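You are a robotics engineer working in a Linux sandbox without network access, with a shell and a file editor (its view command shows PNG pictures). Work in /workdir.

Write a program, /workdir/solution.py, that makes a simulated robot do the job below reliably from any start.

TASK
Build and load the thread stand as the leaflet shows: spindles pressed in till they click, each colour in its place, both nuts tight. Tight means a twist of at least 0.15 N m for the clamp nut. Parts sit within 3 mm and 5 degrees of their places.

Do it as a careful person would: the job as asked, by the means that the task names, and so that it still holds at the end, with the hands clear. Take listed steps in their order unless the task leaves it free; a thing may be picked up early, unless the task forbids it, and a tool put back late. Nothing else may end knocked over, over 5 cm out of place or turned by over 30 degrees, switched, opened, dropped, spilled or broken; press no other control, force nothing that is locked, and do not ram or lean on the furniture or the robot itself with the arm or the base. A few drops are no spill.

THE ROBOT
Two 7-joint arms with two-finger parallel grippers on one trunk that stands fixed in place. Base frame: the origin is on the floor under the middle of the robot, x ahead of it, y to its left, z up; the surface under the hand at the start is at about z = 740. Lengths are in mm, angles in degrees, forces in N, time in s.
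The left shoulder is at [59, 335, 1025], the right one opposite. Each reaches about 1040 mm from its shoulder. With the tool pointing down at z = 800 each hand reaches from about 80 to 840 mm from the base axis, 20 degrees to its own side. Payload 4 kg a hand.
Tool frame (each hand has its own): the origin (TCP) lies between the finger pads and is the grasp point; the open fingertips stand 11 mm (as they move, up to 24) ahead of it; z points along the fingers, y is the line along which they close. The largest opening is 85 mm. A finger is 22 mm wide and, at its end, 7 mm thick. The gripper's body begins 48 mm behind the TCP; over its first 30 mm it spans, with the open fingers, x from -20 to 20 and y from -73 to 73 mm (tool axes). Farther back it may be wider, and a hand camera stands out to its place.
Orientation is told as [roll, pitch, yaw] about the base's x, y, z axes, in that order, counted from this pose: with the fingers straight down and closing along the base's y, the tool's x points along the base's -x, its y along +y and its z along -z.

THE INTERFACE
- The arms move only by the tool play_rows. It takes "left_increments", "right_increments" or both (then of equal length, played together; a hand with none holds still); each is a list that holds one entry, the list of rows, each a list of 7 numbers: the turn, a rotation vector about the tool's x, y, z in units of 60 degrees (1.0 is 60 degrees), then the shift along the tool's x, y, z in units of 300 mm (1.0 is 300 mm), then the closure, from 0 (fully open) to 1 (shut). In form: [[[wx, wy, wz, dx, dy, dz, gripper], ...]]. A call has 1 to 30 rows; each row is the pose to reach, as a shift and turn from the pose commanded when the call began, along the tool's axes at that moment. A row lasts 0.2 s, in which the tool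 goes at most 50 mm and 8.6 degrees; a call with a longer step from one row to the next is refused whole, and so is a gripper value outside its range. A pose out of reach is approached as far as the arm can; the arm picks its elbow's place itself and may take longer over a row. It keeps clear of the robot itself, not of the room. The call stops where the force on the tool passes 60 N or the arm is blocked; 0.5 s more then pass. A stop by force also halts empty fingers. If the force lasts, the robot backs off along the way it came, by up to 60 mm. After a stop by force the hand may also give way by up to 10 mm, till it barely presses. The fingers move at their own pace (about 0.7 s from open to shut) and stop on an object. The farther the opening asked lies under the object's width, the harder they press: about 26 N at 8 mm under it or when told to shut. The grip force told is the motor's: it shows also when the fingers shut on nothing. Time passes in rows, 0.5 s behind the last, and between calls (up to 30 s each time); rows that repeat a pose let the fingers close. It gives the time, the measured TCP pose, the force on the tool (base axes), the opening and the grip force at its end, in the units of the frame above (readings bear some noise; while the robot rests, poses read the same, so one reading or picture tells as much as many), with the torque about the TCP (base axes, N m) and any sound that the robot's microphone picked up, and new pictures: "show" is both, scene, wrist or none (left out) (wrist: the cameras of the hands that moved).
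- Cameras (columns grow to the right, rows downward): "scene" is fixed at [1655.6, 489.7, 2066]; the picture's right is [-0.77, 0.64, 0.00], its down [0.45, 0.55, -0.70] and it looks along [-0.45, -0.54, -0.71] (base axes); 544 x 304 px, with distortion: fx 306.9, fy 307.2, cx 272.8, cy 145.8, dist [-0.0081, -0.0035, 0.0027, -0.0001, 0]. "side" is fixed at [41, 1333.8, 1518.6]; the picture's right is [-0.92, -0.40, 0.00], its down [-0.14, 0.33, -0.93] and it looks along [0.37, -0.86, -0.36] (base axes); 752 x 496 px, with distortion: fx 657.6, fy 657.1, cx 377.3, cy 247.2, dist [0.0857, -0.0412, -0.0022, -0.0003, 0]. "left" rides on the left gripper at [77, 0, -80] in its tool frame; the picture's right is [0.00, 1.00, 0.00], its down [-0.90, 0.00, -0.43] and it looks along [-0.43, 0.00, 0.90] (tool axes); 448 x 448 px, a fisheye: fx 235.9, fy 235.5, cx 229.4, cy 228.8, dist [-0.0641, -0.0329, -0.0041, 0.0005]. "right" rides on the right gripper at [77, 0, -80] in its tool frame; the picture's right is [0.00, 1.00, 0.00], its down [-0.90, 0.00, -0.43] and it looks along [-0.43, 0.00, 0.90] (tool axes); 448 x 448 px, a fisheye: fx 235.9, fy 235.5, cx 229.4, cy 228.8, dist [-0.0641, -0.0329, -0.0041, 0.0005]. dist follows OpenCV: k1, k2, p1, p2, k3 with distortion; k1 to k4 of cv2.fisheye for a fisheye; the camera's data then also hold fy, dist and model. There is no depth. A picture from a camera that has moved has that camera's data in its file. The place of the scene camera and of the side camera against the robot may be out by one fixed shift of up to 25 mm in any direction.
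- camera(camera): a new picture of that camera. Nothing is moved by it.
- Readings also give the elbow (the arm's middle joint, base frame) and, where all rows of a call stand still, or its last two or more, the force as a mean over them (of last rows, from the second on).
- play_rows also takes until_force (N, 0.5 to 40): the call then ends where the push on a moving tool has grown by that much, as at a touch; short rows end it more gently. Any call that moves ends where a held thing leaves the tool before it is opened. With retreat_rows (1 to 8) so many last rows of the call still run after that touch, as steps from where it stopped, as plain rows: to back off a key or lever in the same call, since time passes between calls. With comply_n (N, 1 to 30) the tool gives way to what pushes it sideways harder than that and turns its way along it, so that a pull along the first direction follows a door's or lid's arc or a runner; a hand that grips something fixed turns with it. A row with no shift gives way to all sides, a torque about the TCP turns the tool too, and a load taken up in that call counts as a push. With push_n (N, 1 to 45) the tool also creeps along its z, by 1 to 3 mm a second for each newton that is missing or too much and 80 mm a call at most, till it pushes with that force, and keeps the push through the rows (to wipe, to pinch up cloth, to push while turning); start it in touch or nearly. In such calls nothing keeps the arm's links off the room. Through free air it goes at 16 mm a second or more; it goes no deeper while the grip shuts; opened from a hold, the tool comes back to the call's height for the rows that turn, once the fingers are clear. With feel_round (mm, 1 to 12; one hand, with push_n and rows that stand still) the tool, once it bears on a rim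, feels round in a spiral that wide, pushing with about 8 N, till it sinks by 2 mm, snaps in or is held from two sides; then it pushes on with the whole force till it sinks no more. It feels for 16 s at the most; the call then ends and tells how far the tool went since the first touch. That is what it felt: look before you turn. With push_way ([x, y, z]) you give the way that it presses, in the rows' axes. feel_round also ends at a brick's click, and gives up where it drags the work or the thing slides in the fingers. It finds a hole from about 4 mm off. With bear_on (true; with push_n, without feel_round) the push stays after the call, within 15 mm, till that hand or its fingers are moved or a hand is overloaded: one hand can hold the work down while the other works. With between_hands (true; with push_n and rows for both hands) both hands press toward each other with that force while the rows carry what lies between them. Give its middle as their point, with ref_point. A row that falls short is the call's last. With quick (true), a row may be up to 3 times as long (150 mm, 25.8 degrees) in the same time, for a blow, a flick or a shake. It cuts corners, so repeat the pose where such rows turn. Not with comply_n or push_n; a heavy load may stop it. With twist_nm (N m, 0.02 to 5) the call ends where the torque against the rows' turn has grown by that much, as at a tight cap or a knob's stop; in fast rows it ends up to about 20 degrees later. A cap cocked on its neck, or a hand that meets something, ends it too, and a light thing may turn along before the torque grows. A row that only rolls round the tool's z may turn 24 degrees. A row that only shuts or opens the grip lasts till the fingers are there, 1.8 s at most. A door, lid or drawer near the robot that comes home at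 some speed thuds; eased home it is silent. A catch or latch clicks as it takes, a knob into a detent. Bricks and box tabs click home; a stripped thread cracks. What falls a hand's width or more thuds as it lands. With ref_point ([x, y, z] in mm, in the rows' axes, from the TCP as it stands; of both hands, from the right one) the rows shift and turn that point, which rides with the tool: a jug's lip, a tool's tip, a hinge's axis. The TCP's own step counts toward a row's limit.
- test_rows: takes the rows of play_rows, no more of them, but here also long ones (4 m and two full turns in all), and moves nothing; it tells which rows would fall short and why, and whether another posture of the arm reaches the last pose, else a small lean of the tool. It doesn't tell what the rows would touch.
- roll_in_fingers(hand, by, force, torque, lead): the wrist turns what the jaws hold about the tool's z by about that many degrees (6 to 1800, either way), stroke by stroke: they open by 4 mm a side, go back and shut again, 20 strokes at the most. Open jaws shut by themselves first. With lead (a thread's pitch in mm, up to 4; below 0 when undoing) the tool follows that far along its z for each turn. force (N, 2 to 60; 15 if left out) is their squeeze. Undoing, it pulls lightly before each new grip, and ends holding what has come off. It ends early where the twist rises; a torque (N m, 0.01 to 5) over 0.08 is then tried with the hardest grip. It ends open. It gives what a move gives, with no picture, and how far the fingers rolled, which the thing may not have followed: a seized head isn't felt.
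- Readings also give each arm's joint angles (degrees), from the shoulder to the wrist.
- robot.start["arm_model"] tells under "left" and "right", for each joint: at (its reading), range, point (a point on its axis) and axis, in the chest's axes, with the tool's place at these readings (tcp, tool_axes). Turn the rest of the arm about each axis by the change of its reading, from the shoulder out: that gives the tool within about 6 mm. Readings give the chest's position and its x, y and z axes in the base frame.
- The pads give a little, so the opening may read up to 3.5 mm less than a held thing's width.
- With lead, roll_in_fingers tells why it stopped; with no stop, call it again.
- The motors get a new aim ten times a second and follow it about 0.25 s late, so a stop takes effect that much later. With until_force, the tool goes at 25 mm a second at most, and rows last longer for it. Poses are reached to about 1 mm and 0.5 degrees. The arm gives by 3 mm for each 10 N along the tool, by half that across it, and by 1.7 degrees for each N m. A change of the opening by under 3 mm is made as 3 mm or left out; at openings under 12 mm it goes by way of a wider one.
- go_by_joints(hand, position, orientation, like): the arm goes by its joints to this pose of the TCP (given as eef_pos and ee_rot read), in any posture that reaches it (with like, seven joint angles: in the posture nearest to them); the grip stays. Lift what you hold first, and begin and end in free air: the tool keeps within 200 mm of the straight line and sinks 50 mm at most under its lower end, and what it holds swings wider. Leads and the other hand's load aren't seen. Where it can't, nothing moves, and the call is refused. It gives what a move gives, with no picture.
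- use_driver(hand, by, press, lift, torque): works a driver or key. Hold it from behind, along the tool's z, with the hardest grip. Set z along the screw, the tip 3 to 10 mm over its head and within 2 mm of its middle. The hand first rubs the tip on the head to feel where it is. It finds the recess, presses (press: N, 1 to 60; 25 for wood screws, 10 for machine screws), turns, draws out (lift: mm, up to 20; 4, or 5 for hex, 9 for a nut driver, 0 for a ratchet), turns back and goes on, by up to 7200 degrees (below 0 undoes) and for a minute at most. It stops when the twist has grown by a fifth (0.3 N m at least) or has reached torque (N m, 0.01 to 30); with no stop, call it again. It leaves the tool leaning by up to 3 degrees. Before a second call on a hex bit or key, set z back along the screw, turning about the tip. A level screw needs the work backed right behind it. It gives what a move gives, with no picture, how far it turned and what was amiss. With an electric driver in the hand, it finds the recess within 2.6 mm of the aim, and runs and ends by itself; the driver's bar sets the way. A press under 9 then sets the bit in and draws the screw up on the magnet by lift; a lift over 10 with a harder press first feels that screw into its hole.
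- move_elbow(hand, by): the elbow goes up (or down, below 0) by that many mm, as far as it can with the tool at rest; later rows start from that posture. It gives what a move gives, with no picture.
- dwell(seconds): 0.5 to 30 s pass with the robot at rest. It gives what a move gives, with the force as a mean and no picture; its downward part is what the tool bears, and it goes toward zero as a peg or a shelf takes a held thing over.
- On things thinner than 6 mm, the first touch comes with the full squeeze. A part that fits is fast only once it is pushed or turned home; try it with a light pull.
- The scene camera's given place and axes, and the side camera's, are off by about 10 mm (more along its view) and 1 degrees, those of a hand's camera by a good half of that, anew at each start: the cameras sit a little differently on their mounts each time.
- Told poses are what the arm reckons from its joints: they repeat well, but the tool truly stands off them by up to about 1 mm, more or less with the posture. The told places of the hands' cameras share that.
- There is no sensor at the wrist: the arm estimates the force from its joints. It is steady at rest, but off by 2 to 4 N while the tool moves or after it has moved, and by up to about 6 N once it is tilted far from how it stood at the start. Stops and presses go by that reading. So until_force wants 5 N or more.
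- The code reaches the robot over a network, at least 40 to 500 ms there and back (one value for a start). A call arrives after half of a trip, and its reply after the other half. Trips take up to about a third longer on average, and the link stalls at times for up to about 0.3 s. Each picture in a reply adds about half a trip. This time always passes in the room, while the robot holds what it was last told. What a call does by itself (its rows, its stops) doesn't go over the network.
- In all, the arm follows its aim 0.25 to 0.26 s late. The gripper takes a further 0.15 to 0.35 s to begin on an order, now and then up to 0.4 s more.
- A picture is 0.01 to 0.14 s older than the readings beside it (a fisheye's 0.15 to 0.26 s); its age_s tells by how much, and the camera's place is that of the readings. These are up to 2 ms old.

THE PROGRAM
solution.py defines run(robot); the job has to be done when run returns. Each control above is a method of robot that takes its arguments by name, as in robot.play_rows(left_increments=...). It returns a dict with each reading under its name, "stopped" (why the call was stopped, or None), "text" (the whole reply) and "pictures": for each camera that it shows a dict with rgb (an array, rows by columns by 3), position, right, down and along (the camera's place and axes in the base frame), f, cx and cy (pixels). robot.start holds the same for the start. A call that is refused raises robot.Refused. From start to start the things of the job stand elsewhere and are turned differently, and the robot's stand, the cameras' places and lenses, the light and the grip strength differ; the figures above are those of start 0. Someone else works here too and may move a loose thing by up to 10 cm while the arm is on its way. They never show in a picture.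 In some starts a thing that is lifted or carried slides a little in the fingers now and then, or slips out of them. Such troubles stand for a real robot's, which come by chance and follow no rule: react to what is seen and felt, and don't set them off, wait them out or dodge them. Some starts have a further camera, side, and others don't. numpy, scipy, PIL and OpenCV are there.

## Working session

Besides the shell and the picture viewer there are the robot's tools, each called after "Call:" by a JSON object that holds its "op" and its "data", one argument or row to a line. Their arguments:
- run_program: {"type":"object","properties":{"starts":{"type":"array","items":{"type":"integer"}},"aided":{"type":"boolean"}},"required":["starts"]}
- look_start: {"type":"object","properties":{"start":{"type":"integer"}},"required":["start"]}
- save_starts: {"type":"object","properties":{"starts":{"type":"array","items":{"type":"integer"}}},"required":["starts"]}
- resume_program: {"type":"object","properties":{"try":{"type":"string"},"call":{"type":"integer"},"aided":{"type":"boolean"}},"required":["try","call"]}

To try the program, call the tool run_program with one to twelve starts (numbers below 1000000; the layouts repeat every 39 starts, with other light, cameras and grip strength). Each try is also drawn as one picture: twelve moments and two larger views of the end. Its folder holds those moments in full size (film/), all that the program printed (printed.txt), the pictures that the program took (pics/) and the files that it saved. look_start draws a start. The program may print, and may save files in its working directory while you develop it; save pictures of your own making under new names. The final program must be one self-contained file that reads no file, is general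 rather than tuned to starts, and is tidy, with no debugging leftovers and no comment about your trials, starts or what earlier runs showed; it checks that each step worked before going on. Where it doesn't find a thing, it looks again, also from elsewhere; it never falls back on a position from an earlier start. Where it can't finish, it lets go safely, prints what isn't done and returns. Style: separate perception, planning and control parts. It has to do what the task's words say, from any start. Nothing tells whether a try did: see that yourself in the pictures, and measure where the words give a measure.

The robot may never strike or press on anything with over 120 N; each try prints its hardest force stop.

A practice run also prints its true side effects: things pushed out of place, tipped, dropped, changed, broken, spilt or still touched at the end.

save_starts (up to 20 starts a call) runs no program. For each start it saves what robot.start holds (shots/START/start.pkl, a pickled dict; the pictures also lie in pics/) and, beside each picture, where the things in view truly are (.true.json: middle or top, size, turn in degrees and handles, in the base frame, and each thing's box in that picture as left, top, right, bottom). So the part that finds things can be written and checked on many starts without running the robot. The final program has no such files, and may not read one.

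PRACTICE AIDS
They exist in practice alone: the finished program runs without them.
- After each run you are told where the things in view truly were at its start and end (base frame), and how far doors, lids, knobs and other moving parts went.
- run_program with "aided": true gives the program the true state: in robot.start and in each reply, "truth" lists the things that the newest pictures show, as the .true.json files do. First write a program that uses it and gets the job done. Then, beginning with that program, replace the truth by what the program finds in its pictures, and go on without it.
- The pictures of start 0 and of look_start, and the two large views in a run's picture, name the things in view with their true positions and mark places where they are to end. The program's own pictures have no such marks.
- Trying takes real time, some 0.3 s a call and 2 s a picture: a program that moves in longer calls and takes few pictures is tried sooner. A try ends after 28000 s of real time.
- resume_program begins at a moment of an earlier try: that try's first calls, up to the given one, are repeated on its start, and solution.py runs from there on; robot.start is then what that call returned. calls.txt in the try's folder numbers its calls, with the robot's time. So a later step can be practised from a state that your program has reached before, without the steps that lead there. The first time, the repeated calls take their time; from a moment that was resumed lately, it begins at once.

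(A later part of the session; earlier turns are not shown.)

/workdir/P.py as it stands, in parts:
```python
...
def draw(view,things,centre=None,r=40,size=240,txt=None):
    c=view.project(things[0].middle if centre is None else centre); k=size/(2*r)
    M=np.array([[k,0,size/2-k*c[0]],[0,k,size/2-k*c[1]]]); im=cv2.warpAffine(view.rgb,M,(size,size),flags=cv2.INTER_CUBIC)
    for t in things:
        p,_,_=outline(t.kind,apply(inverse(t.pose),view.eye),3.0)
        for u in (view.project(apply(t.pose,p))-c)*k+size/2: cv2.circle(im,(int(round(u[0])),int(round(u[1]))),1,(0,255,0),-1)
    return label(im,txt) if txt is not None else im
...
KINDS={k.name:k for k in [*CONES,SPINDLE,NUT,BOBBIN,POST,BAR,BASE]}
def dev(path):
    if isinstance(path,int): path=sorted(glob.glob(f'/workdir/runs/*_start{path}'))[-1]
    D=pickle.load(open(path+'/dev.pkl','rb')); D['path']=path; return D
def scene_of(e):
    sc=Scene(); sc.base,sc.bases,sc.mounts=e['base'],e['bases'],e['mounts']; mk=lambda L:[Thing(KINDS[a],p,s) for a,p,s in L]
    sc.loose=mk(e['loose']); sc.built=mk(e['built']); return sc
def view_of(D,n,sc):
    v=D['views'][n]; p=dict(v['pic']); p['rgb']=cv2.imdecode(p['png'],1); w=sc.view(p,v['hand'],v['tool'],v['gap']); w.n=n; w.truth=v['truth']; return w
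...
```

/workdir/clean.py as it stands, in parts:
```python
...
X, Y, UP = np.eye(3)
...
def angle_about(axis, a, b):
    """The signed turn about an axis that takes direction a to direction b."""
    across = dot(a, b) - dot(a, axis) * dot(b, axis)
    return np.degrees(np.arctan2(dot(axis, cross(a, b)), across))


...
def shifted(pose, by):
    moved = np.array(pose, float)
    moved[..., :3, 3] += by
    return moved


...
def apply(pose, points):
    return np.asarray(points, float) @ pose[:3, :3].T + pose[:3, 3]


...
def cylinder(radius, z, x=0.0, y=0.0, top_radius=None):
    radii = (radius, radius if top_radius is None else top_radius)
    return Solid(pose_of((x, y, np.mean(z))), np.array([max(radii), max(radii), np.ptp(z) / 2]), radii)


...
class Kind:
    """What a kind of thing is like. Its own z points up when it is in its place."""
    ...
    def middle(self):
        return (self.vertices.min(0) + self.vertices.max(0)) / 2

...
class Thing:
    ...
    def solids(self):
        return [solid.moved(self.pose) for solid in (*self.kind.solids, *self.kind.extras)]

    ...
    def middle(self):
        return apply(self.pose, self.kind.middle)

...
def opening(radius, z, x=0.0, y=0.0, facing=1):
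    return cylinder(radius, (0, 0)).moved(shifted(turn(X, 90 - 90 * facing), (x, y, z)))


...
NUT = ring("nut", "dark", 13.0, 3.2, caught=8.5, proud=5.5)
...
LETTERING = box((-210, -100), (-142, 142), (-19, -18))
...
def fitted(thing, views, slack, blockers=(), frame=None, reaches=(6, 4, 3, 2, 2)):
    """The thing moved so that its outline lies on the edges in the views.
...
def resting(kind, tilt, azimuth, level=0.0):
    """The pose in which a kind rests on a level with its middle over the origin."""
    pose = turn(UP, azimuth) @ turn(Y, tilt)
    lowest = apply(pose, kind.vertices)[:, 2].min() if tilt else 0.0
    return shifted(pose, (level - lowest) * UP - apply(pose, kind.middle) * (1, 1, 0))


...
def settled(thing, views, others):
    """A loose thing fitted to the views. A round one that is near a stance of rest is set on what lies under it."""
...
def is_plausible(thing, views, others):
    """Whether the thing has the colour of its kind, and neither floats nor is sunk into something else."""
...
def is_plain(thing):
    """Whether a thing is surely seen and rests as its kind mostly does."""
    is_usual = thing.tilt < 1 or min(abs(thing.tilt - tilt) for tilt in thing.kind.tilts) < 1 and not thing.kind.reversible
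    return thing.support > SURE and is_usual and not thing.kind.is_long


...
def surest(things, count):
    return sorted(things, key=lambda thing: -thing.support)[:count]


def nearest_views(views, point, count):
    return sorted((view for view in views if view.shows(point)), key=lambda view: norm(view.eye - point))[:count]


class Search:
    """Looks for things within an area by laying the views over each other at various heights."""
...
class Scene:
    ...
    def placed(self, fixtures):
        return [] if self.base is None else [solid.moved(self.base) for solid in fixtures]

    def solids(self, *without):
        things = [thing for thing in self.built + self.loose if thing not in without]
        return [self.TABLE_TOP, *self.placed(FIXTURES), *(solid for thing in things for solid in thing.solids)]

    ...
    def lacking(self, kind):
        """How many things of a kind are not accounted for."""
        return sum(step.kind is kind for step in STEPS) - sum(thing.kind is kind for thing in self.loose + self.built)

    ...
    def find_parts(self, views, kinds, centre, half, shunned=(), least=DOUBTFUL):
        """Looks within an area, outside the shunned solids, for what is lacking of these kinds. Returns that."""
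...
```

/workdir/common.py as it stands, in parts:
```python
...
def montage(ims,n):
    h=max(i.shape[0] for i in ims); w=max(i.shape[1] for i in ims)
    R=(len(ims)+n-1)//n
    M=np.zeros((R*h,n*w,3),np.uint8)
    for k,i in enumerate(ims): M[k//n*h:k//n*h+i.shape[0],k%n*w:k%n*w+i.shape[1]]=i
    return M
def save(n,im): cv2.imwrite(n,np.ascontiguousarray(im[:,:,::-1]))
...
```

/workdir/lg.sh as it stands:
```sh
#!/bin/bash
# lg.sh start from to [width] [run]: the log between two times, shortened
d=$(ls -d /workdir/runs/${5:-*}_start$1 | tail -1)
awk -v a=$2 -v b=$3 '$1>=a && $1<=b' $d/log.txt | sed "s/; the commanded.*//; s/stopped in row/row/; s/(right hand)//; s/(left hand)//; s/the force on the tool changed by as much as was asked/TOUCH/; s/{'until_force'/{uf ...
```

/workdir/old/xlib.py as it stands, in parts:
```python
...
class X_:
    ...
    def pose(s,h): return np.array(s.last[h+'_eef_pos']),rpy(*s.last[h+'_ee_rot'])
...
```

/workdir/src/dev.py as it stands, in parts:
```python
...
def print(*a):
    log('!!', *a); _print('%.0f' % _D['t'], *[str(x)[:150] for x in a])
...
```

```bash
cd /workdir && ./lg.sh 23 150 235 190; echo ...; ./lg.sh 23 500 660 190
```

```text
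 151.3 r 27 [381.7,-383.5,871.1] [-14,-13,167] F [1,0,1] gap 85.2 
 151.3 search [spindle] [438,-371,758] [63,63] views 30 3 1s
 151.3 found spindle [438,-372,759] 0.84 tilt 86 true-seen [1.3,0.6,-0.6] tilt 85/86
 151.3 PLAN spindle 1: spindle right direct cost 6.1 from [438,-372,759] tilt 86 tool 16 70 hold [21,0,35.5] w 12.9 26.9 26.9 2.8s
 155.9 r 7 [457.8,-385.2,849.4] [0,-16,144] F [-1,-0,0] gap 85.2 
 155.9 recheck True spindle view 33 0.84 moved [-0,0.1,-0.1] true-seen [1.4,0.5,-0.5] tilt 85/85
 158.4 r 1 [457.8,-385.3,849.6] [0,-16,144] F [-1,0,0] gap 27.3 
 159.5 r 2 [457.4,-385,814.2] [0,-15,144] F [1,1,1] gap 27.3 
 162 r 9 {uf: 10} [449.5,-379.9,780.4] [0,-15,144] F [1,-0,1] gap 27.3 
 163.6 r 1 [449.6,-380.8,780.5] [-0,-16,145] F [1,-0,2] gap 12.9 
 165.8 r 4 [449.3,-380,877.9] [-0,-16,145] F [1,1,-0] gap 12.9 
 167.7 > go_b r 0 [449.5,-380.5,877.7] [-0,-16,145] F [0,1,0] gap 12.9 
 173.3 r 24 [674.6,-39.6,847.8] [0,70,170] F [-0,2,1] gap 12.9 
 173.3 hold view 34 NONE [0,0,0] 0 true-seen [0.1,0.2,1.1] tilt 1/0
 176.7 r 12 {uf: 10} [674.3,-39,805.7] [-0,71,170] F [-2,3,8] gap 12.9 
 177.6 r 1 [674.4,-39,805.9] [0,70,170] F [0,3,2] gap 12.9 
 177.6 height 0.1
 177.6 height 0.1
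 181.2 r 16 {uf: 25} [674.5,-39.1,803.5] [-1,72,169] F [-2,2,2] gap 12.9 [heard: snap, "row 14 : TOUCH
 182.7 r 1 [675.4,-39.7,803.7] [-1,72,169] F [-1,2,1] gap 26.7 
 184.4 r 4 [642.2,-33.4,848.7] [-1,72,169] F [-0,2,-1] gap 26.7 
 186.1 r 1 [642.3,-33.6,848.6] [-1,72,169] F [-0,2,-1] gap 84.9 
 186.1 PLAN spindle 2: spindle right direct cost 7.8 from [589,-525,764] tilt 106 tool 36 70 hold [21.2,0,29.2] w 12.9 26.9 26.9 2.9s
 186.1 !! Setback with spindle 2: the right arm finds no way there
 186.1 PLAN spindle 2: spindle right detour to [515,-419,764] tilt 39 cost 7.5 from [491,-472,764] tilt 106 tool 16 51 hold [20.5,0,21.5] w 12.9 26.9 26.9 3.6s
 192.3 r 26 [492.3,-489.9,851.1] [0,-16,93] F [1,1,1] gap 84.9 
 192.3 recheck True spindle view 36 0.96 moved [0,0.1,0] true-seen [1,0.2,0] tilt 106/106
 194.8 r 1 [492.4,-489.9,851.2] [0,-16,93] F [0,1,1] gap 26.7 
 196.1 r 2 [492,-489.8,816.2] [0,-16,93] F [0,0,1] gap 26.7 
 199.6 r 9 {uf: 10} [492,-480.1,783] [0,-16,93] F [0,0,2] gap 26.7 
 201.1 r 1 [492.1,-480.2,783.2] [0,-16,93] F [0,0,1] gap 12.9 
 205.8 r 18 [515.9,-416.9,825.7] [-0,51,60] F [0,1,3] gap 12.9 
 205.8 hold view 37 change [-0.6,-0.1,0.4] 0.1 true-seen [1,0.6,-0.2] tilt 39/39
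 207.5 r 1 [517.2,-417.4,825.6] [-0,51,60] F [0,2,3] gap 12.9 
 211.7 r 10 {uf: 10} [516.9,-416.2,791.6] [-0,51,60] F [2,2,3] gap 12.9 ["row 10 : TOUCH
 213.2 r 1 [516.9,-416.1,791.6] [-0,51,60] F [2,3,3] gap 26.7 
 215 r 4 [530.2,-393.5,848.3] [-0,51,60] F [2,2,1] gap 26.7 
 216.9 r 1 [530.4,-393.9,848.3] [-0,51,60] F [1,2,1] gap 85.2 
 216.9 recheck True spindle view 38 0.99 moved [0.1,0.4,-0.1] true-seen [0.7,0,-0.1] tilt 39/39
 216.9 PLAN spindle 2: spindle right direct cost 1 from [509,-429,777] tilt 39 tool 29 10 hold [-2.2,0,33.8] w 12.9 26.9 26.9 1.3s
 226.1 r 30 [501.9,-443.7,868.3] [-16,20,-142] F [0,2,1] gap 85.2 
 228.9 r 6 [497.1,-450.6,856.2] [-0,29,-119] F [1,1,1] gap 85.2 
 228.9 recheck True spindle view 39 1.00 moved [0,-0.2,-0] true-seen [0.7,0.2,-0] tilt 39/39
 231.7 r 1 [497.2,-450.6,856.3] [-0,29,-119] F [1,1,1] gap 26.7 
 232.9 r 2 [497.3,-450.9,820.8] [-0,29,-119] F [1,0,1] gap 26.7 
...
 501.4 r 4 [593.7,-497.5,968.3] [0,11,-140] F [0,1,1] gap 28.5 
 503.1 r 1 [593.4,-498.3,967.9] [0,11,-140] F [-0,0,1] gap 85.2 
 503.1 recheck True post view 59 0.57 moved [0.6,1,-0] true-seen [1.3,-0.5,-0.5] tilt 0/0
 503.1 PLAN spindle 6: post right detour to [496,-499,753] tilt 0 cost 1.1 from [720,-424,836] tilt 0 tool 10 10 hold [1,0,147.7] w 14 28 28 4.9s
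 511.6 r 9 [712.8,-424.9,968.8] [0,10,180] F [1,2,1] gap 85.2 
 511.6 recheck True post view 60 0.81 moved [-0.2,-0,-0] true-seen [0.7,-0.5,-0.4] tilt 0/0
 514.9 r 1 [712.7,-424.8,969] [0,10,-180] F [1,2,1] gap 28.5 
 516.2 r 2 [712.2,-424.6,934.4] [0,10,-180] F [-0,1,0] gap 28.5 
 518.9 r 9 {uf: 10} [718,-424,899.4] [0,10,-180] F [1,1,2] gap 28.5 
 520.4 r 1 [717.9,-424,899.3] [0,10,-180] F [1,1,2] gap 14.1 
 524.6 r 15 [494.9,-500.9,933.2] [-0,10,-140] F [0,2,0] gap 14.1 
 524.6 hold view 61 change [-0.7,0.3,-0.3] 0.5 true-seen [0.9,0.6,-0] tilt 0/1
 528.5 r 10 {uf: 10} [496.4,-500,899.2] [0,10,-140] F [0,2,2] gap 14.1 ["row 10 : TOUCH
 530.2 r 1 [494.9,-500.4,899.4] [0,10,-140] F [1,2,2] gap 28.5 
 532.1 r 4 [490.2,-504.5,968.5] [0,10,-140] F [1,0,0] gap 28.5 
 534 r 1 [490.5,-504.4,968.1] [0,10,-140] F [2,1,1] gap 85.2 
 534 recheck False post view 62 0.00 moved [0,0,0] true-seen [0.9,0.4,-0.5] tilt 0/0
 538.8 r 16 [429.2,-554,977.2] [14,-14,-46] F [2,1,1] gap 85.2 
 543.5 r 13 [537,-468.8,984.2] [-5,-19,-104] F [1,1,1] gap 85.2 
 550 r 24 [481.5,-584.4,977.6] [-14,-14,167] F [0,0,1] gap 85.2 
 550 recheck True nut view 64 1.00 moved [-0.1,-0.1,-0] no truth
 550 recheck True post view 64 0.64 moved [0.1,-0.1,0] true-seen [1.2,-0.4,-0.5] tilt 0/0
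 550 search [post] [496,-499,752] [190,190] views 63 3 5s
 550 found post [496,-499,837] 0.77 tilt 0 true-seen [0.9,0,-0.5] tilt 0/0
 560.8 r 18 [481.6,-424.4,937.2] [-19,-5,76] F [-1,2,0] gap 85.2 
 566.4 r 20 [457.7,-417.1,924.6] [19,5,136] F [-0,1,2] gap 85.2 
 569.4 r 7 [476.4,-464.5,955.9] [-0,-19,120] F [-0,1,1] gap 85.2 
 569.4 search [post] [496,-499,837] [110,110] views 66 3 1s
 569.4 found post [598,-494,837] 0.80 tilt 0 true-seen [1.5,-0.2,-0.5] tilt 0/0
 569.4 PLAN spindle 6: spindle right detour to [504,-438,764] tilt 39 cost 8.9 from [774,-351,764] tilt 106 tool 10 71 hold [18.4,0,18] w 12.9 26.9 26.9 1.3s
 576.4 r 12 [772,-359.4,850.5] [-9,4,153] F [-0,1,1] gap 85.2 
 576.4 recheck True spindle view 69 0.87 moved [-0.1,0.4,0] true-seen [1.2,0.4,0] tilt 106/106
 579.3 r 1 [772,-359.4,850.7] [-9,4,153] F [-0,1,1] gap 26.4 
 580.6 r 2 [772.3,-359.8,815.9] [-9,4,153] F [0,0,2] gap 26.4 
 583.3 r 9 {uf: 10} [776,-355,781.3] [-10,4,153] F [1,0,2] gap 26.4 
 584.8 r 1 [776.3,-354.9,781.8] [-10,4,153] F [1,0,2] gap 12.9 
 587.3 r 4 [776.1,-354.7,877.9] [-10,4,153] F [0,1,0] gap 12.9 
 589.7 > go_b r 0 [776.3,-354.7,879.5] [-10,4,154] F [0,1,0] gap 12.9 
 596.7 r 30 [510.1,-438.8,915.7] [-8,69,-108] F [2,-0,10] gap 12.9 
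 598.1 r 5 [511.9,-439.1,911.6] [2,66,-98] F [1,-1,-0] gap 12.9 [stops so far: 1, the hardest at 74 N, row 3 : the force on the tool passed its limit at 74 N (the readings are from after the
 598.1 !! Setback with spindle 6: the right hand did not get there: row 3 : the force on the tool passed its limit at 74 N (the readings are from after the stop)
 598.1 PLAN DROP OFF spindle right detour to [519,-454,770] tilt 106 cost 0.9 from [774,-350,764] tilt 106 tool 4 4 hold [18.5,0,17.7] w 12.9 26.9 26.9 0.4s
 602.8 r 16 [507.9,-434.6,842.7] [-0,4,-60] F [1,1,2] gap 12.9 [heard: thud, stops so far: 1, the hardest at 74 N]
 602.8 hold view 70 change [-0.8,0.6,-0.6] 0.2 true-seen [-0.1,0.6,-0] tilt 106/106
 605.2 r 1 [508.5,-435.6,842.8] [0,4,-60] F [0,0,1] gap 12.9 [stops so far: 1, the hardest at 74 N]
 609.7 r 17 {uf: 10} [509,-435,782.3] [0,4,-60] F [1,-0,3] gap 12.9 [stops so far: 1, the hardest at 74 N, "row 17 : TOUCH
 611.2 r 1 [509,-435,782.3] [0,4,-60] F [0,0,2] gap 26.7 [stops so far: 1, the hardest at 74 N]
 613.1 r 4 [509.3,-437.3,852.1] [0,4,-60] F [0,1,0] gap 26.7 [stops so far: 1, the hardest at 74 N]
 615 r 1 [509.4,-437.3,852] [0,4,-60] F [0,1,1] gap 84.9 [stops so far: 1, the hardest at 74 N]
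 615 recheck True spindle view 71 0.97 moved [-2.6,-0.9,-0.1] true-seen [1.4,-0,0] tilt 106/106
 615 PLAN spindle 6: spindle right direct cost 7.9 from [508,-439,764] tilt 106 tool 46 60 hold [19.3,0,29.2] w 12.9 26.9 26.9 0.5s
 620 r 12 [489.2,-402.4,838.8] [-0,-46,-64] F [1,2,2] gap 84.9 [stops so far: 1, the hardest at 74 N]
 620 recheck True spindle view 72 0.91 moved [0.4,-0.3,-0] true-seen [1,0.3,0.1] tilt 106/106
 622.9 r 1 [489.3,-402.4,838.8] [-0,-46,-64] F [1,2,2] gap 26.7 [stops so far: 1, the hardest at 74 N]
 624.2 r 2 [490.3,-403.6,803.1] [-0,-46,-64] F [1,2,1] gap 26.7 [stops so far: 1, the hardest at 74 N]
 627 r 9 {uf: 10} [501.3,-425.6,778.9] [-0,-46,-64] F [1,3,2] gap 26.7 [stops so far: 1, the hardest at 74 N]
 628.5 r 1 [501.3,-425.3,779.4] [-0,-46,-64] F [1,3,3] gap 12.9 [stops so far: 1, the hardest at 74 N]
 635.6 r 29 [620.2,-204.8,844.7] [-0,60,-70] F [1,-1,1] gap 12.9 [stops so far: 1, the hardest at 74 N]
 635.6 hold view 73 change [-0.2,0.1,0] 0.1 true-seen [0.6,-0.4,-0.2] tilt 1/0
 637.9 r 1 [621.2,-205.3,843.7] [-0,60,-70] F [1,-1,1] gap 12.9 [stops so far: 1, the hardest at 74 N]
 641.7 r 13 {uf: 10} [621.5,-204.9,800.6] [0,60,-70] F [1,-0,3] gap 12.9 [stops so far: 1, the hardest at 74 N, "row 13 : TOUCH
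 641.7 height 1.1
 641.7 height 1.1
 645.7 r 16 {uf: 25} [621.9,-205.1,795.5] [0,61,-69] F [-1,-1,2] gap 12.9 [heard: snap, stops so far: 1, the hardest at 74 N, "row 15 : TOUCH
 647.4 r 1 [621.2,-204.6,795.5] [0,60,-70] F [2,-2,3] gap 26.4 [stops so far: 1, the hardest at 74 N]
 649.4 r 4 [631.5,-233,847.7] [-0,60,-70] F [1,-0,-0] gap 26.7 [stops so far: 1, the hardest at 74 N]
 651.1 r 1 [631.4,-233,847.6] [0,60,-70] F [1,-0,-0] gap 85.2 [stops so far: 1, the hardest at 74 N]
 651.1 PLAN the bobbin: bobbin right direct cost 2 from [507,163,758] tilt 0 tool 0 0 hold [-0,0,26.3] w 20.8 34.8 34.8 0.4s
 659.2 r 30 [519.3,121.6,856.5] [5,-4,120] F [1,1,1] gap 85.2 [stops so far: 1, the hardest at 74 N]
```

```bash
cd /workdir && ./lg.sh 31 285 345 190; echo; ./lg.sh 21 695 770 170 | grep -v ' [rl] [0-9]* \['
```

```text
 286.9 r 9 {uf: 10} [734.2,-167,781.3] [0,-36,96] F [-1,1,3] gap 26.5 
 289 r 1 [734.3,-167.3,781.7] [0,-36,96] F [-2,0,2] gap 12.8 
 296.1 r 30 [626.3,-57.4,843] [-0,70,160] F [-3,-0,0] gap 12.8 
 296.1 hold view 46 change [0.7,-0.2,0.6] 0.1 true-seen [-1.1,0.9,-0.4] tilt 0/0
 297.6 r 1 [626.3,-57.3,843] [-0,70,160] F [-3,-0,-0] gap 12.8 
 301.4 r 13 {uf: 10} [625.5,-57,800] [-0,70,160] F [-1,-0,1] gap 12.8 ["row 13 : TOUCH
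 301.4 height 1.1
 301.4 height 1.1
 304.9 r 16 {uf: 25} [625.1,-57.1,797.5] [-1,72,159] F [-5,1,3] gap 12.8 [heard: snap, "row 13 : TOUCH
 307 r 1 [625.8,-57.2,797.1] [-1,72,159] F [-2,1,-1] gap 26.8 
 308.9 r 4 [593.9,-45.7,843.8] [-1,72,159] F [-4,1,-0] gap 26.8 
 310.5 r 1 [594.1,-45.5,843.6] [-1,72,159] F [-4,2,-0] gap 84.8 
 310.5 PLAN spindle 3: spindle right detour to [459,-343,764] tilt 39 cost 8.1 from [481,-467,764] tilt 106 tool 16 51 hold [20.5,0,21.5] w 12.9 26.9 26.9 2.2s
 310.5 !! Setback with spindle 3: the right arm finds no way there
 310.5 PLAN spindle 3: spindle right detour to [463,-253,764] tilt 39 cost 8.4 from [481,-467,764] tilt 106 tool 16 51 hold [-20.5,0,27.5] w 12.9 26.9 26.9 2.1s
 320.2 r 4 [593.6,-46,919.3] [-1,72,159] F [-3,1,-0] gap 84.8 
 323.4 > go_b r 0 [593.7,-45.7,918.8] [-0,72,160] F [-2,1,-1] gap 84.8 
 328.1 r 16 [455.5,-463.8,849.4] [-0,16,173] F [-1,1,0] gap 84.8 
 328.1 recheck True spindle view 48 0.98 moved [-0.3,-0.4,0] true-seen [-0.7,0.7,0.1] tilt 106/106
 330.9 r 1 [455.6,-463.8,849.3] [-0,16,173] F [-1,1,0] gap 26.8 
 332.1 r 2 [457.5,-464.3,813.8] [-0,16,173] F [-1,-1,0] gap 26.8 
 334.8 r 9 {uf: 10} [466.9,-466.2,780.7] [0,16,174] F [-2,2,1] gap 26.8 
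 336.4 r 1 [466.8,-466.3,781] [0,16,174] F [-2,2,1] gap 12.8 
 341.8 r 21 [463.2,-251.7,830.4] [-0,-51,100] F [-0,0,3] gap 12.8 
 341.8 hold view 49 change [0.2,-0.1,1.2] 0.3 true-seen [0.2,-0.3,-0] tilt 39/39
 344.2 r 1 [463.3,-251.8,829.1] [-0,-51,100] F [-1,-0,3] gap 12.8 

 697.1 in place True view 74 true-seen [-0.8,0,-0.2] tilt 0/0
 697.1 PLAN the red cone: red cone left direct cost 0.4 from [591,358,786] tilt 0 tool 0 0 hold [-0,0,45.2] w 38.5 52.5 52.5 0.5s
 702.7 recheck False red cone view 75 0.80 moved [0,0,0] true-seen [-48.4,-38.3,-0.3] tilt 0/0
 702.7 !! Setback with the red cone: it is not where it was seen
 715.6 recheck True white cone view 76 0.91 moved [0.3,-0.2,-0] true-seen [-0.3,0.2,-0.3] tilt 0/0
 715.6 recheck True blue cone view 77 0.76 moved [-0.2,0.5,-0] true-seen [-0.2,-0.1,-0.3] tilt 0/0
 715.6 search [red cone] [591,358,752] [190,190] views 76 3 1s
 715.6 found red cone [544,320,786] 0.74 tilt 0 true-seen [-0.7,-0,-0.3] tilt 0/0
 733.6 search [red cone] [544,320,786] [71,71] views 79 3 0s
 733.6 found red cone [544,320,786] 0.80 tilt 0 true-seen [-0.7,-0.3,-0.3] tilt 0/0
 733.6 PLAN the red cone: red cone left direct cost 0.4 from [544,320,786] tilt 0 tool 0 0 hold [-0,0,45.2] w 38.5 52.5 52.5 0.4s
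 738.2 recheck True red cone view 82 0.81 moved [0.1,-0.5,0] true-seen [-0.8,0.2,-0.3] tilt 0/0
 745.3 l 9 {uf: 10} [543.6,320.1,797.1] [-0,0,30] F [1,3,2] gap 52.5 
 753 hold view 83 change [0.9,-0.5,-0.2] 0.1 true-seen [-0.6,0.4,0.3] tilt 0/0
 760.9 l 21 {uf: 10} [644.8,57.6,819.7] [0,-0,120] F [-1,3,-1] gap 40 ["row 21 : TOUCH
 760.9 height 0.3
 760.9 height 0.3
 766.9 in place True view 84 true-seen [-1.6,-0.1,-0.2] tilt 0/0
 766.9 PLAN the yellow cone: yellow cone left direct cost 0.4 from [451,321,786] tilt 0 tool 10 10 hold [-0.5,0,45.2] w 38.5 52.5 52.5 0.6s
```

```bash
cd /workdir && ./lg.sh 20 110 200 170 | grep -v ' [rl] [0-9]* \['; cat t20.py t18.py
```

```text
 115.7 search [red cone] [463,444,786] [71,71] views 21 3 2s
 115.7 found red cone [463,444,786] 0.78 tilt 0 true-seen [-0.2,-0.4,-0] tilt 0/0
 132.5 search [blue cone] [378,357,786] [71,71] views 24 3 1s
 132.5 found blue cone [377,357,786] 0.74 tilt 0 true-seen [-0.5,-0.4,-0] tilt 0/0
 146.9 search [green cone] [572,521,760] [71,71] views 27 3 1s
 146.9 found green cone [573,521,760] 0.85 tilt 94 true-seen [-1.1,0,-0.9] tilt 94/94
 156.9 search [purple cone] [569,292,786] [71,71] views 30 3 2s
 156.9 found purple cone [568,293,786] 0.78 tilt 0 true-seen [-0.4,-0.6,-0] tilt 0/0
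 173.2 search [spindle] [568,-296,771] [63,63] views 33 3 1s
 173.2 found spindle [569,-296,771] 0.91 tilt 82 true-seen [-1.6,-1.3,0] tilt 82/82
 197.6 search [nut] [330,-145,750] [44,44] views 36 3 1s
 197.6 search [nut] [556,36,770] [290,590] views 1 20 3s
from P import *
# t20.py start views... : raw views
s=sys.argv[1]; D=dev(int(s) if s.isdigit() else s)
ims=[label(cv2.imdecode(D['views'][int(n)]['pic']['png'],1),n) for n in sys.argv[2:]]
save('v/a.png',montage(ims,min(len(ims),4)))
from P import *
# replays rechecks: t18.py start:view ...
ims=[]
for a in sys.argv[1:]:
    s,n=map(int,a.split(':')); D=dev(s); e=[e for e in D['events'] if e['name']=='recheck' and e['views'][0]==n][0]
    sc=scene_of(e); th=sc.loose[e['index']]; v=view_of(D,n,sc); th.views=[view_of(D,k,sc) for k in e['earlier']]; earlier=list(th.views)
    if th.kind is BAR and D['path'].count('014'): th.pose=sc.base@STORES[2][1]; th.views=[]
    old=Thing(th.kind,th.pose.copy()); others=sc.solids(th); V=[v]+th.views[:3]
    seen=settled(th,V,others); one=fitted(seen,[v],(2,2,.1,.05,.05,.05),others,reaches=(3,2,2))
    print(a,th.kind.name,e['earlier'],'support',round(seen.support,2),round(one.support,2),is_plausible(seen,V,others),err(old,v.truth),'>',err(seen,v.truth),'->',sc.recheck(th,v),err(th,v.truth))
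    r=200 if th.kind.is_long else 50
    ims+=[draw(v,[old],r=r,size=300,txt=a),draw(v,[seen],old.middle,r=r,size=300)]
    ims+=[draw(earlier[0],[seen],old.middle,r=r*.6,size=300)] if earlier else [ims[-1]*0]
save('v/a.png',montage(ims,6 if len(ims)>9 else 3))
```

```bash
cd /workdir && export OMP_NUM_THREADS=1 && cat > t35.py <<'E'
from P import *
# t35.py start x y z views... : crops about a point
D=dev(int(sys.argv[1])); p=np.array(list(map(float,sys.argv[2:5]))); sc=scene_of(D['events'][-1])
save('v/a.png',montage([draw(view_of(D,int(n),sc),[],p,r=35,size=280,txt=n) for n in sys.argv[5:]],3))
E
python3 t35.py 20 330 -145 750 36 37 38 160 161 162
```

```text
(no output)
```

View /workdir/v/a.png

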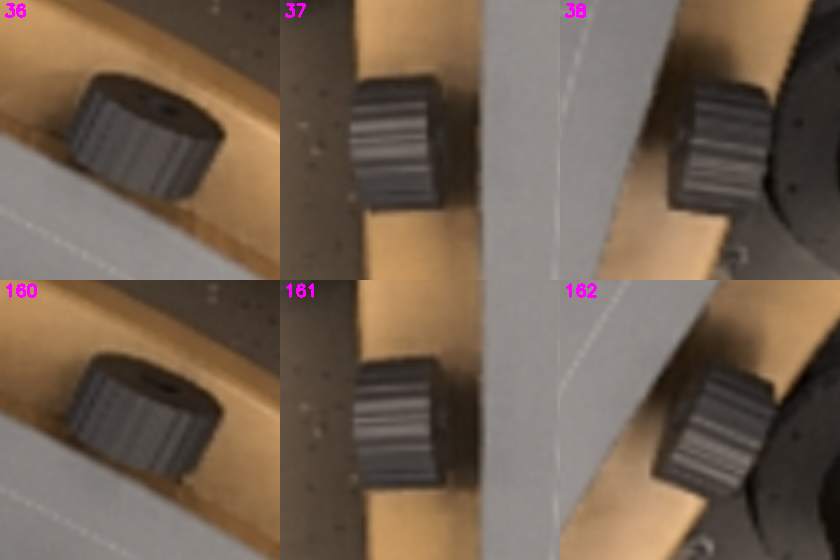

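```bash
cd /workdir && export OMP_NUM_THREADS=1 && cat > t36.py <<'E'
from P import *
# t36.py start:firstview ... : replays a search and tells about each guess
import builtins
_l=likeliest; ims=[]
def likeliest(things,views,others):
    for g in things:
        t=settled(g,views,others); print('   guess',g.middle.round(),round(g.tilt),round(g.support,2),'->',t.middle.round(1),round(t.tilt),round(t.support,2),is_plausible(t,views,others))
        ims.extend(draw(v,[t],r=35,size=200,txt='%d %.2f'%(v.n,t.support)) for v in (views*3)[:3])
    if not things: print('   no guess')
    return _l(things,views,others)
_b=Search.blobs
def blobs(self,*a): r=_b(self,*a); print('blobs',r[:,:2].tolist()); return r
Search.blobs=blobs
for a in sys.argv[1:]:
    s,n=map(int,a.split(':')); D=dev(s); e=[e for e in D['events'] if e['name']=='search' and e['views'][0]==n][0]
    sc=scene_of(e); V=[view_of(D,k,sc) for k in e['views']]
    print(a,[(t.middle.round(1),round(t.tilt),round(t.support,2)) for t in sc.find_parts(V,[KINDS[k] for k in e['kinds']],e['centre'],e['half'],least=e['least'])])
if ims: save('v/a.png',montage(ims[:24],6))
E
python3 t36.py 20:36 20:160
```

```text
blobs [[335.1903113018368, -147.14978660008626], [320.1903113018368, -147.14978660008626], [302.6903113018368, -184.64978660008626], [302.6903113018368, -172.14978660008626], [295.1903113018368, -102.14978660008626], [292.6903113018368, -152.14978660008626]]
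20:36 []
blobs [[334.30576432367184, -146.95223988923274], [301.80576432367184, -184.45223988923274], [294.30576432367184, -101.95223988923274], [301.80576432367184, -141.95223988923274], [296.80576432367184, -156.95223988923274]]
20:160 []
```

```bash
cd /workdir && export OMP_NUM_THREADS=1 && sed -i 's/^_b=Search.blobs/import P; P.likeliest=likeliest\n_b=Search.blobs/; s/r\[:,:2\].tolist()/r[:,:2].round().tolist()/' t36.py && python3 t36.py 20:36 20:160
```

```text
blobs [[335.0, -147.0], [320.0, -147.0], [303.0, -185.0], [303.0, -172.0], [295.0, -102.0], [293.0, -152.0]]
   guess [ 330. -145.  753.] 90 0.41 -> [ 330.2 -144.7  753. ] 90 0.32 True
   guess [ 330. -145.  753.] 90 0.41 -> [ 330.2 -144.7  753. ] 90 0.32 True
   guess [ 333. -147.  753.] 90 0.34 -> [ 331.6 -146.3  753. ] 90 0.37 True
   guess [ 330. -145.  753.] 90 0.42 -> [ 330.  -144.5  753. ] 90 0.31 True
   guess [ 330. -145.  753.] 90 0.42 -> [ 330.  -144.4  753. ] 90 0.31 True
   guess [ 330. -145.  753.] 90 0.33 -> [ 331.5 -146.4  753. ] 90 0.36 True
   no guess
   no guess
   no guess
   no guess
20:36 []
blobs [[334.0, -147.0], [302.0, -184.0], [294.0, -102.0], [302.0, -142.0], [297.0, -157.0]]
   guess [ 332. -147.  753.] 90 0.39 -> [ 330.2 -144.   753. ] 90 0.31 True
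   guess [ 332. -147.  753.] 90 0.39 -> [ 330.2 -143.9  753. ] 90 0.32 True
   guess [ 332. -147.  753.] 90 0.34 -> [ 331.6 -146.4  753. ] 90 0.32 True
   no guess
   no guess
   no guess
   no guess
20:160 []
```

View /workdir/v/a.png

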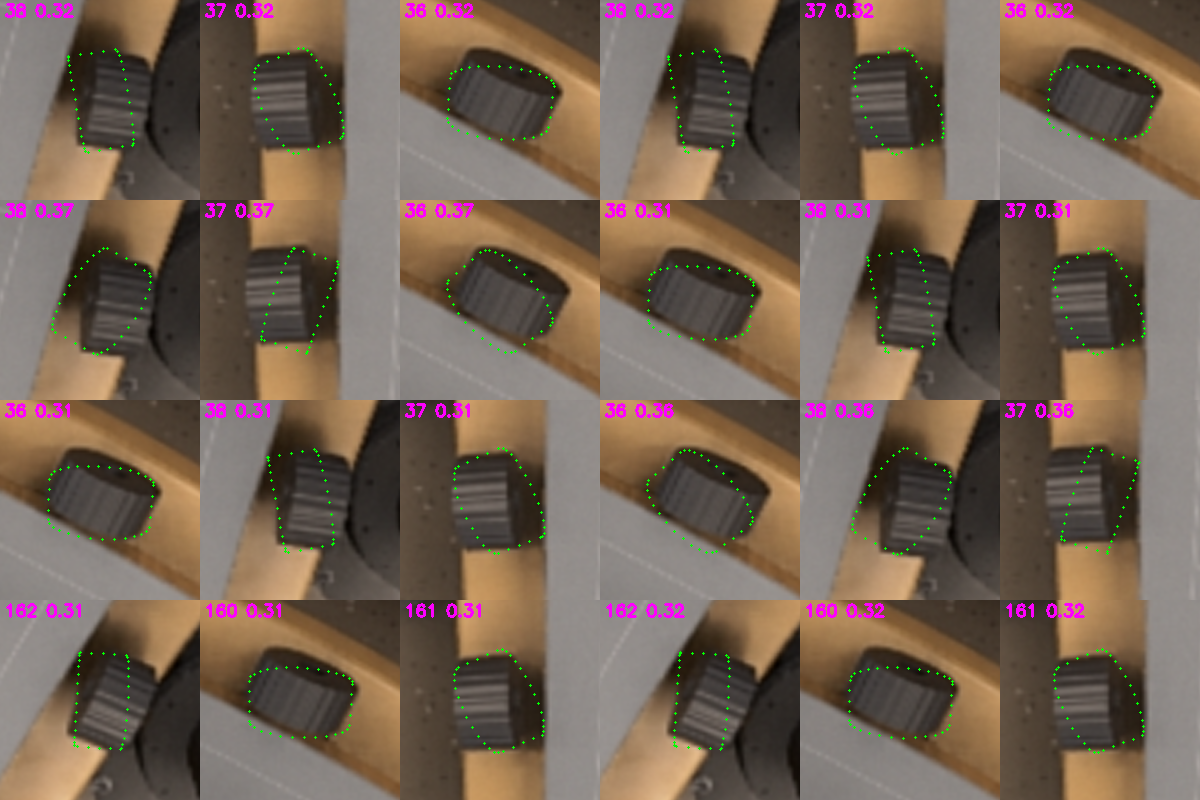

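```bash
cd /workdir && export OMP_NUM_THREADS=1 && cat > t37.py <<'E'
from P import *
D=dev(20); e=[e for e in D['events'] if e['name']=='search' and e['views'][0]==36][0]
sc=scene_of(e); V=[view_of(D,k,sc) for k in (36,37,38,160,161,162)]; others=sc.solids(); rng=np.random.default_rng(0); R=[]
for i in range(60):
    t=Thing(NUT,shifted(resting(NUT,rng.uniform(50,130),180+rng.normal(0,8),740),(328+rng.normal(0,2),-145+rng.normal(0,2),rng.normal(2,2))))
    R.append(fitted(t,V,(8,8,6,15,15,15),others))
R=surest(R,4)
for t in R: print(t.middle.round(1),round(t.tilt),t.pose[:3,2],round(t.support,2),apply(t.pose,NUT.vertices)[:,2].min())
print(sc.base[:3,3])
save('v/a.png',montage([draw(v,[R[0]],r=35,size=240,txt=v.n) for v in V[:3]]+[cv2.resize(V[0].rgb,(240,240)),cv2.resize(V[1].rgb,(240,240)),cv2.resize(V[2].rgb,(240,240))],3))
E
python3 t37.py
```

```text
[ 327.6 -145.   751.8] 90 [-1.   -0.09 -0.  ] 0.6 738.8531943886074
[ 327.5 -145.   751.9] 90 [-1.   -0.09 -0.  ] 0.6 738.9477875874467
[ 327.5 -145.1  751.9] 90 [-1.   -0.09 -0.01] 0.59 738.9476320802123
[ 327.6 -145.   751.9] 89 [-1.   -0.08  0.01] 0.59 738.8079876523781
[555.99  35.64 770.01]
```

View /workdir/v/a.png

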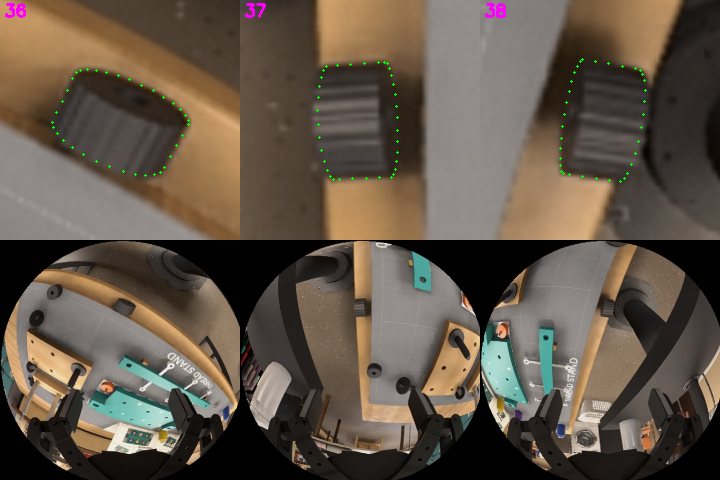

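```bash
cd /workdir && export OMP_NUM_THREADS=1 && cat > t37.py <<'E'
from P import *
D=dev(20); e=[e for e in D['events'] if e['name']=='search' and e['views'][0]==36][0]
sc=scene_of(e); V=[view_of(D,k,sc) for k in (36,37,38,160,161,162)]; others=sc.solids(); R=[]
for r in (12,12.5,13,13.5):
  for h in (11,12,13,14,15):
    K=Kind('nut','dark',[cylinder(r,(0,h))],[opening(3.2,h),opening(3.2,0,facing=-1)])
    t=fitted(Thing(K,shifted(resting(K,90,185,739),(327.5,-145,0))),V,(8,8,6,15,15,15),others); R.append(t); print(r,h,t.middle.round(1),round(t.tilt),round(t.support,2),end=' | ')
  print()
R=surest(R,1)
save('v/a.png',montage([draw(v,[R[0]],r=28,size=400,txt=v.n) for v in V[:3]]+[draw(v,[],R[0].middle,r=28,size=400,txt=v.n) for v in V[:3]],3))
E
python3 t37.py
```

```text
12 11 [ 327.5 -145.   752.2] 90 0.57 | 12 12 [ 327.6 -145.   752.8] 90 0.56 | 12 13 [ 327.7 -145.1  753.3] 89 0.55 | 12 14 [ 327.3 -145.1  754.8] 91 0.51 | 12 15 [ 327.4 -145.4  755.4] 91 0.47 | 
12.5 11 [ 327.5 -145.1  751.7] 90 0.57 | 12.5 12 [ 327.5 -145.   752.3] 90 0.59 | 12.5 13 [ 328.  -145.   753.1] 87 0.6 | 12.5 14 [ 327.3 -145.1  754.2] 91 0.57 | 12.5 15 [ 327.4 -145.1  755.1] 90 0.52 | 
13 11 [ 327.5 -145.1  751.2] 90 0.6 | 13 12 [ 327.5 -145.1  751.8] 90 0.6 | 13 13 [ 327.6 -145.   752.4] 90 0.58 | 13 14 [ 328.1 -145.   753. ] 86 0.58 | 13 15 [ 327.3 -145.1  754.5] 90 0.57 | 
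13.5 11 [ 327.5 -145.1  751. ] 91 0.58 | 13.5 12 [ 327.6 -145.   751.4] 90 0.61 | 13.5 13 [ 327.6 -145.1  751.8] 90 0.61 | 13.5 14 [ 328.2 -145.   752.8] 86 0.58 | 13.5 15 [ 328.  -145.   753.3] 87 0.57 | 
```

View /workdir/v/a.png

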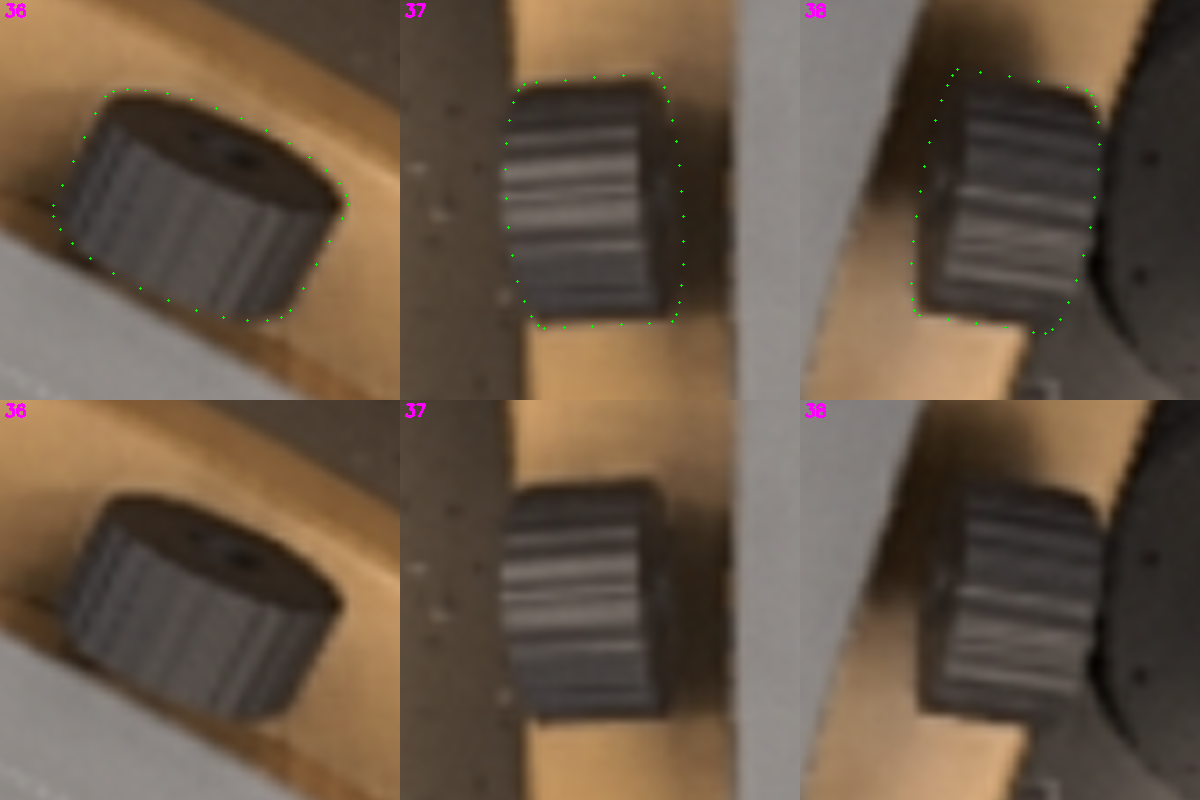

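```bash
cd /workdir && export OMP_NUM_THREADS=1 && cat > t38.py <<'E'
from P import *
# t38.py kinds runs... : replays searches for some kinds; tells what is not plain or is lacking
kinds=[KINDS[k] for k in sys.argv[1].split(',')]
for path in sys.argv[2:]:
    try: D=dev(path)
    except Exception: continue
    done=0
    for e in D['events']:
        if e['name']!='search': continue
        sc=scene_of(e); ks=[k for k in kinds if k.name in e['kinds'] and sc.lacking(k)]
        if not ks or len(e['views'])>25 or len(e['views'])>10 and done: continue
        V=[view_of(D,k,sc) for k in e['views']]; done|=len(V)>10; t0=time.time(); n=sum(sc.lacking(k) for k in ks)
        if len(V)>10:
            nx=[q for q in D['events'] if q['t']>e['t']][:1]
            sc.loose+=[t for t in (scene_of(nx[0]).loose if nx else []) if t.kind not in ks and not t.kind.is_long and t.support>.6]
        F=sc.find_parts(V,ks,e['centre'],e['half'],sc.placed([LETTERING]) if len(V)>10 else ())
        odd=[t for t in F if not is_plain(t)]
        if odd or len(F)<n: print(path[5:].replace('_start',':'),'v',e['views'][0],len(V),'%d/%d'%(len(F),n),' | '.join('%s %s t%.0f az%.0f %.2f'%(t.kind.name,t.middle.round().astype(int).tolist(),t.tilt,angle_about(UP,X,t.pose[:3,2]),t.support) for t in odd),'%.0fs'%(time.time()-t0),flush=True)
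E
(timeout 550 python3 t38.py nut,bobbin runs/014_start* > tmp/r14_old.txt 2>&1 &) ; timeout 550 python3 t38.py nut,bobbin runs/015_start* > tmp/r15_old.txt 2>&1; sleep 5; cat tmp/r14_old.txt tmp/r15_old.txt
```

```text
014:0 v 1 20 3/3 bobbin [308, 127, 758] t0 az68 0.79 3s
014:12 v 1 20 3/3 bobbin [396, 431, 748] t83 az89 0.69 3s
014:13 v 3 20 3/3 bobbin [511, 526, 750] t34 az17 0.71 4s
014:17 v 1 20 3/3 bobbin [324, 220, 750] t90 az180 0.51 3s
014:17 v 66 3 1/1 bobbin [487, 57, 766] t90 az-91 0.50 1s
014:17 v 71 3 1/1 bobbin [359, -31, 765] t86 az-178 0.67 1s
014:17 v 75 3 1/1 bobbin [357, -23, 762] t90 az-180 0.55 1s
014:17 v 80 3 1/1 bobbin [359, -34, 762] t90 az179 0.58 1s
014:17 v 85 3 1/1 bobbin [358, -26, 765] t85 az179 0.57 1s
014:17 v 89 3 1/1 bobbin [357, -88, 762] t90 az179 0.59 1s
014:17 v 93 3 1/1 bobbin [361, -33, 762] t46 az-178 0.59 1s
014:17 v 97 3 1/1 bobbin [357, -20, 763] t82 az175 0.59 1s
014:17 v 101 3 1/1 bobbin [357, -24, 762] t90 az179 0.55 1s
014:20 v 1 20 3/3 nut [331, -145, 751] t42 az178 0.58 4s
014:20 v 87 3 1/1 nut [327, -146, 753] t90 az-174 0.56 1s
014:21 v 1 20 3/3 bobbin [543, 246, 758] t0 az16 0.75 3s
014:3 v 1 20 3/3 nut [282, -338, 754] t39 az-179 0.90 3s
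014:5 v 1 20 3/3 bobbin [537, 324, 753] t36 az96 0.66 4s
014:6 v 1 20 3/3 nut [278, -188, 753] t90 az-2 0.53 3s
014:6 v 106 3 1/1 nut [277, -187, 753] t90 az176 0.76 1s
014:9 v 1 20 3/3 nut [334, -280, 754] t49 az-178 0.83 | bobbin [528, 246, 758] t0 az24 0.75 3s
015:13 v 1 20 3/3 bobbin [512, 525, 750] t30 az98 0.71 4s
015:17 v 1 20 3/3 bobbin [522, -190, 765] t40 az-88 0.49 3s
015:20 v 1 20 3/3 nut [330, -145, 750] t43 az176 0.56 4s
015:20 v 36 3 0/1  0s
015:20 v 85 3 0/1  0s
015:20 v 160 3 0/1  0s
015:21 v 1 20 3/3 bobbin [543, 246, 758] t0 az16 0.75 3s
015:29 v 1 20 3/3 nut [732, 36, 758] t0 az76 0.67 4s
015:3 v 1 20 3/3 nut [282, -338, 753] t38 az177 0.95 2s
015:3 v 42 2 1/1 nut [282, -338, 754] t38 az178 0.98 0s
015:31 v 1 20 3/3 nut [384, -293, 753] t90 az0 0.84 | bobbin [650, 193, 758] t0 az36 0.72 4s
015:31 v 33 3 1/1 nut [383, -294, 753] t90 az0 0.92 0s
015:4 v 1 20 3/3 nut [475, -157, 758] t0 az-17 0.75 | bobbin [667, 263, 758] t0 az-73 0.57 5s
015:5 v 1 20 3/3 bobbin [538, 323, 749] t36 az93 0.78 4s
015:5 v 32 3 1/1 bobbin [537, 324, 750] t40 az88 0.76 0s
015:9 v 1 20 3/3 nut [334, -280, 754] t48 az-177 0.71 | bobbin [529, 246, 758] t0 az57 0.78 4s
015:9 v 30 3 1/1 nut [334, -279, 754] t49 az-179 0.95 0s
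```

```bash
cd /workdir && export OMP_NUM_THREADS=1 && ./lg.sh 17 70 170 150 | grep -v ' [rl] [0-9]* \[' | grep -E "search|bobbin|PLAN" | cut -c1-120; cat > t39.py <<'E'
from P import *
ims=[]
for path,p in (('runs/015_start17',(324,220,750)),('runs/014_start12',(396,431,750)),('runs/015_start13',(512,525,750))):
    D=dev(path); sc=scene_of(D['events'][-1]); V=[view_of(D,n,sc) for n in range(1,min(len(D['views']),110))]; p=np.array(p,float)
    ims+=[draw(v,[],p,r=25,size=220,txt=v.n) for v in (nearest_views(V,p,5)*5)[:5]]
save('v/a.png',montage(ims,5))
E
python3 t39.py
```

```text
 103.1 search [red cone] [545,236,786] [71,71] views 21 3 2s
 122.4 search [blue cone] [402,125,786] [71,71] views 24 3 1s
 134.8 search [green cone] [558,362,786] [71,71] views 27 3 1s
 152.1 search [purple cone] [425,211,786] [71,71] views 30 3 1s
```

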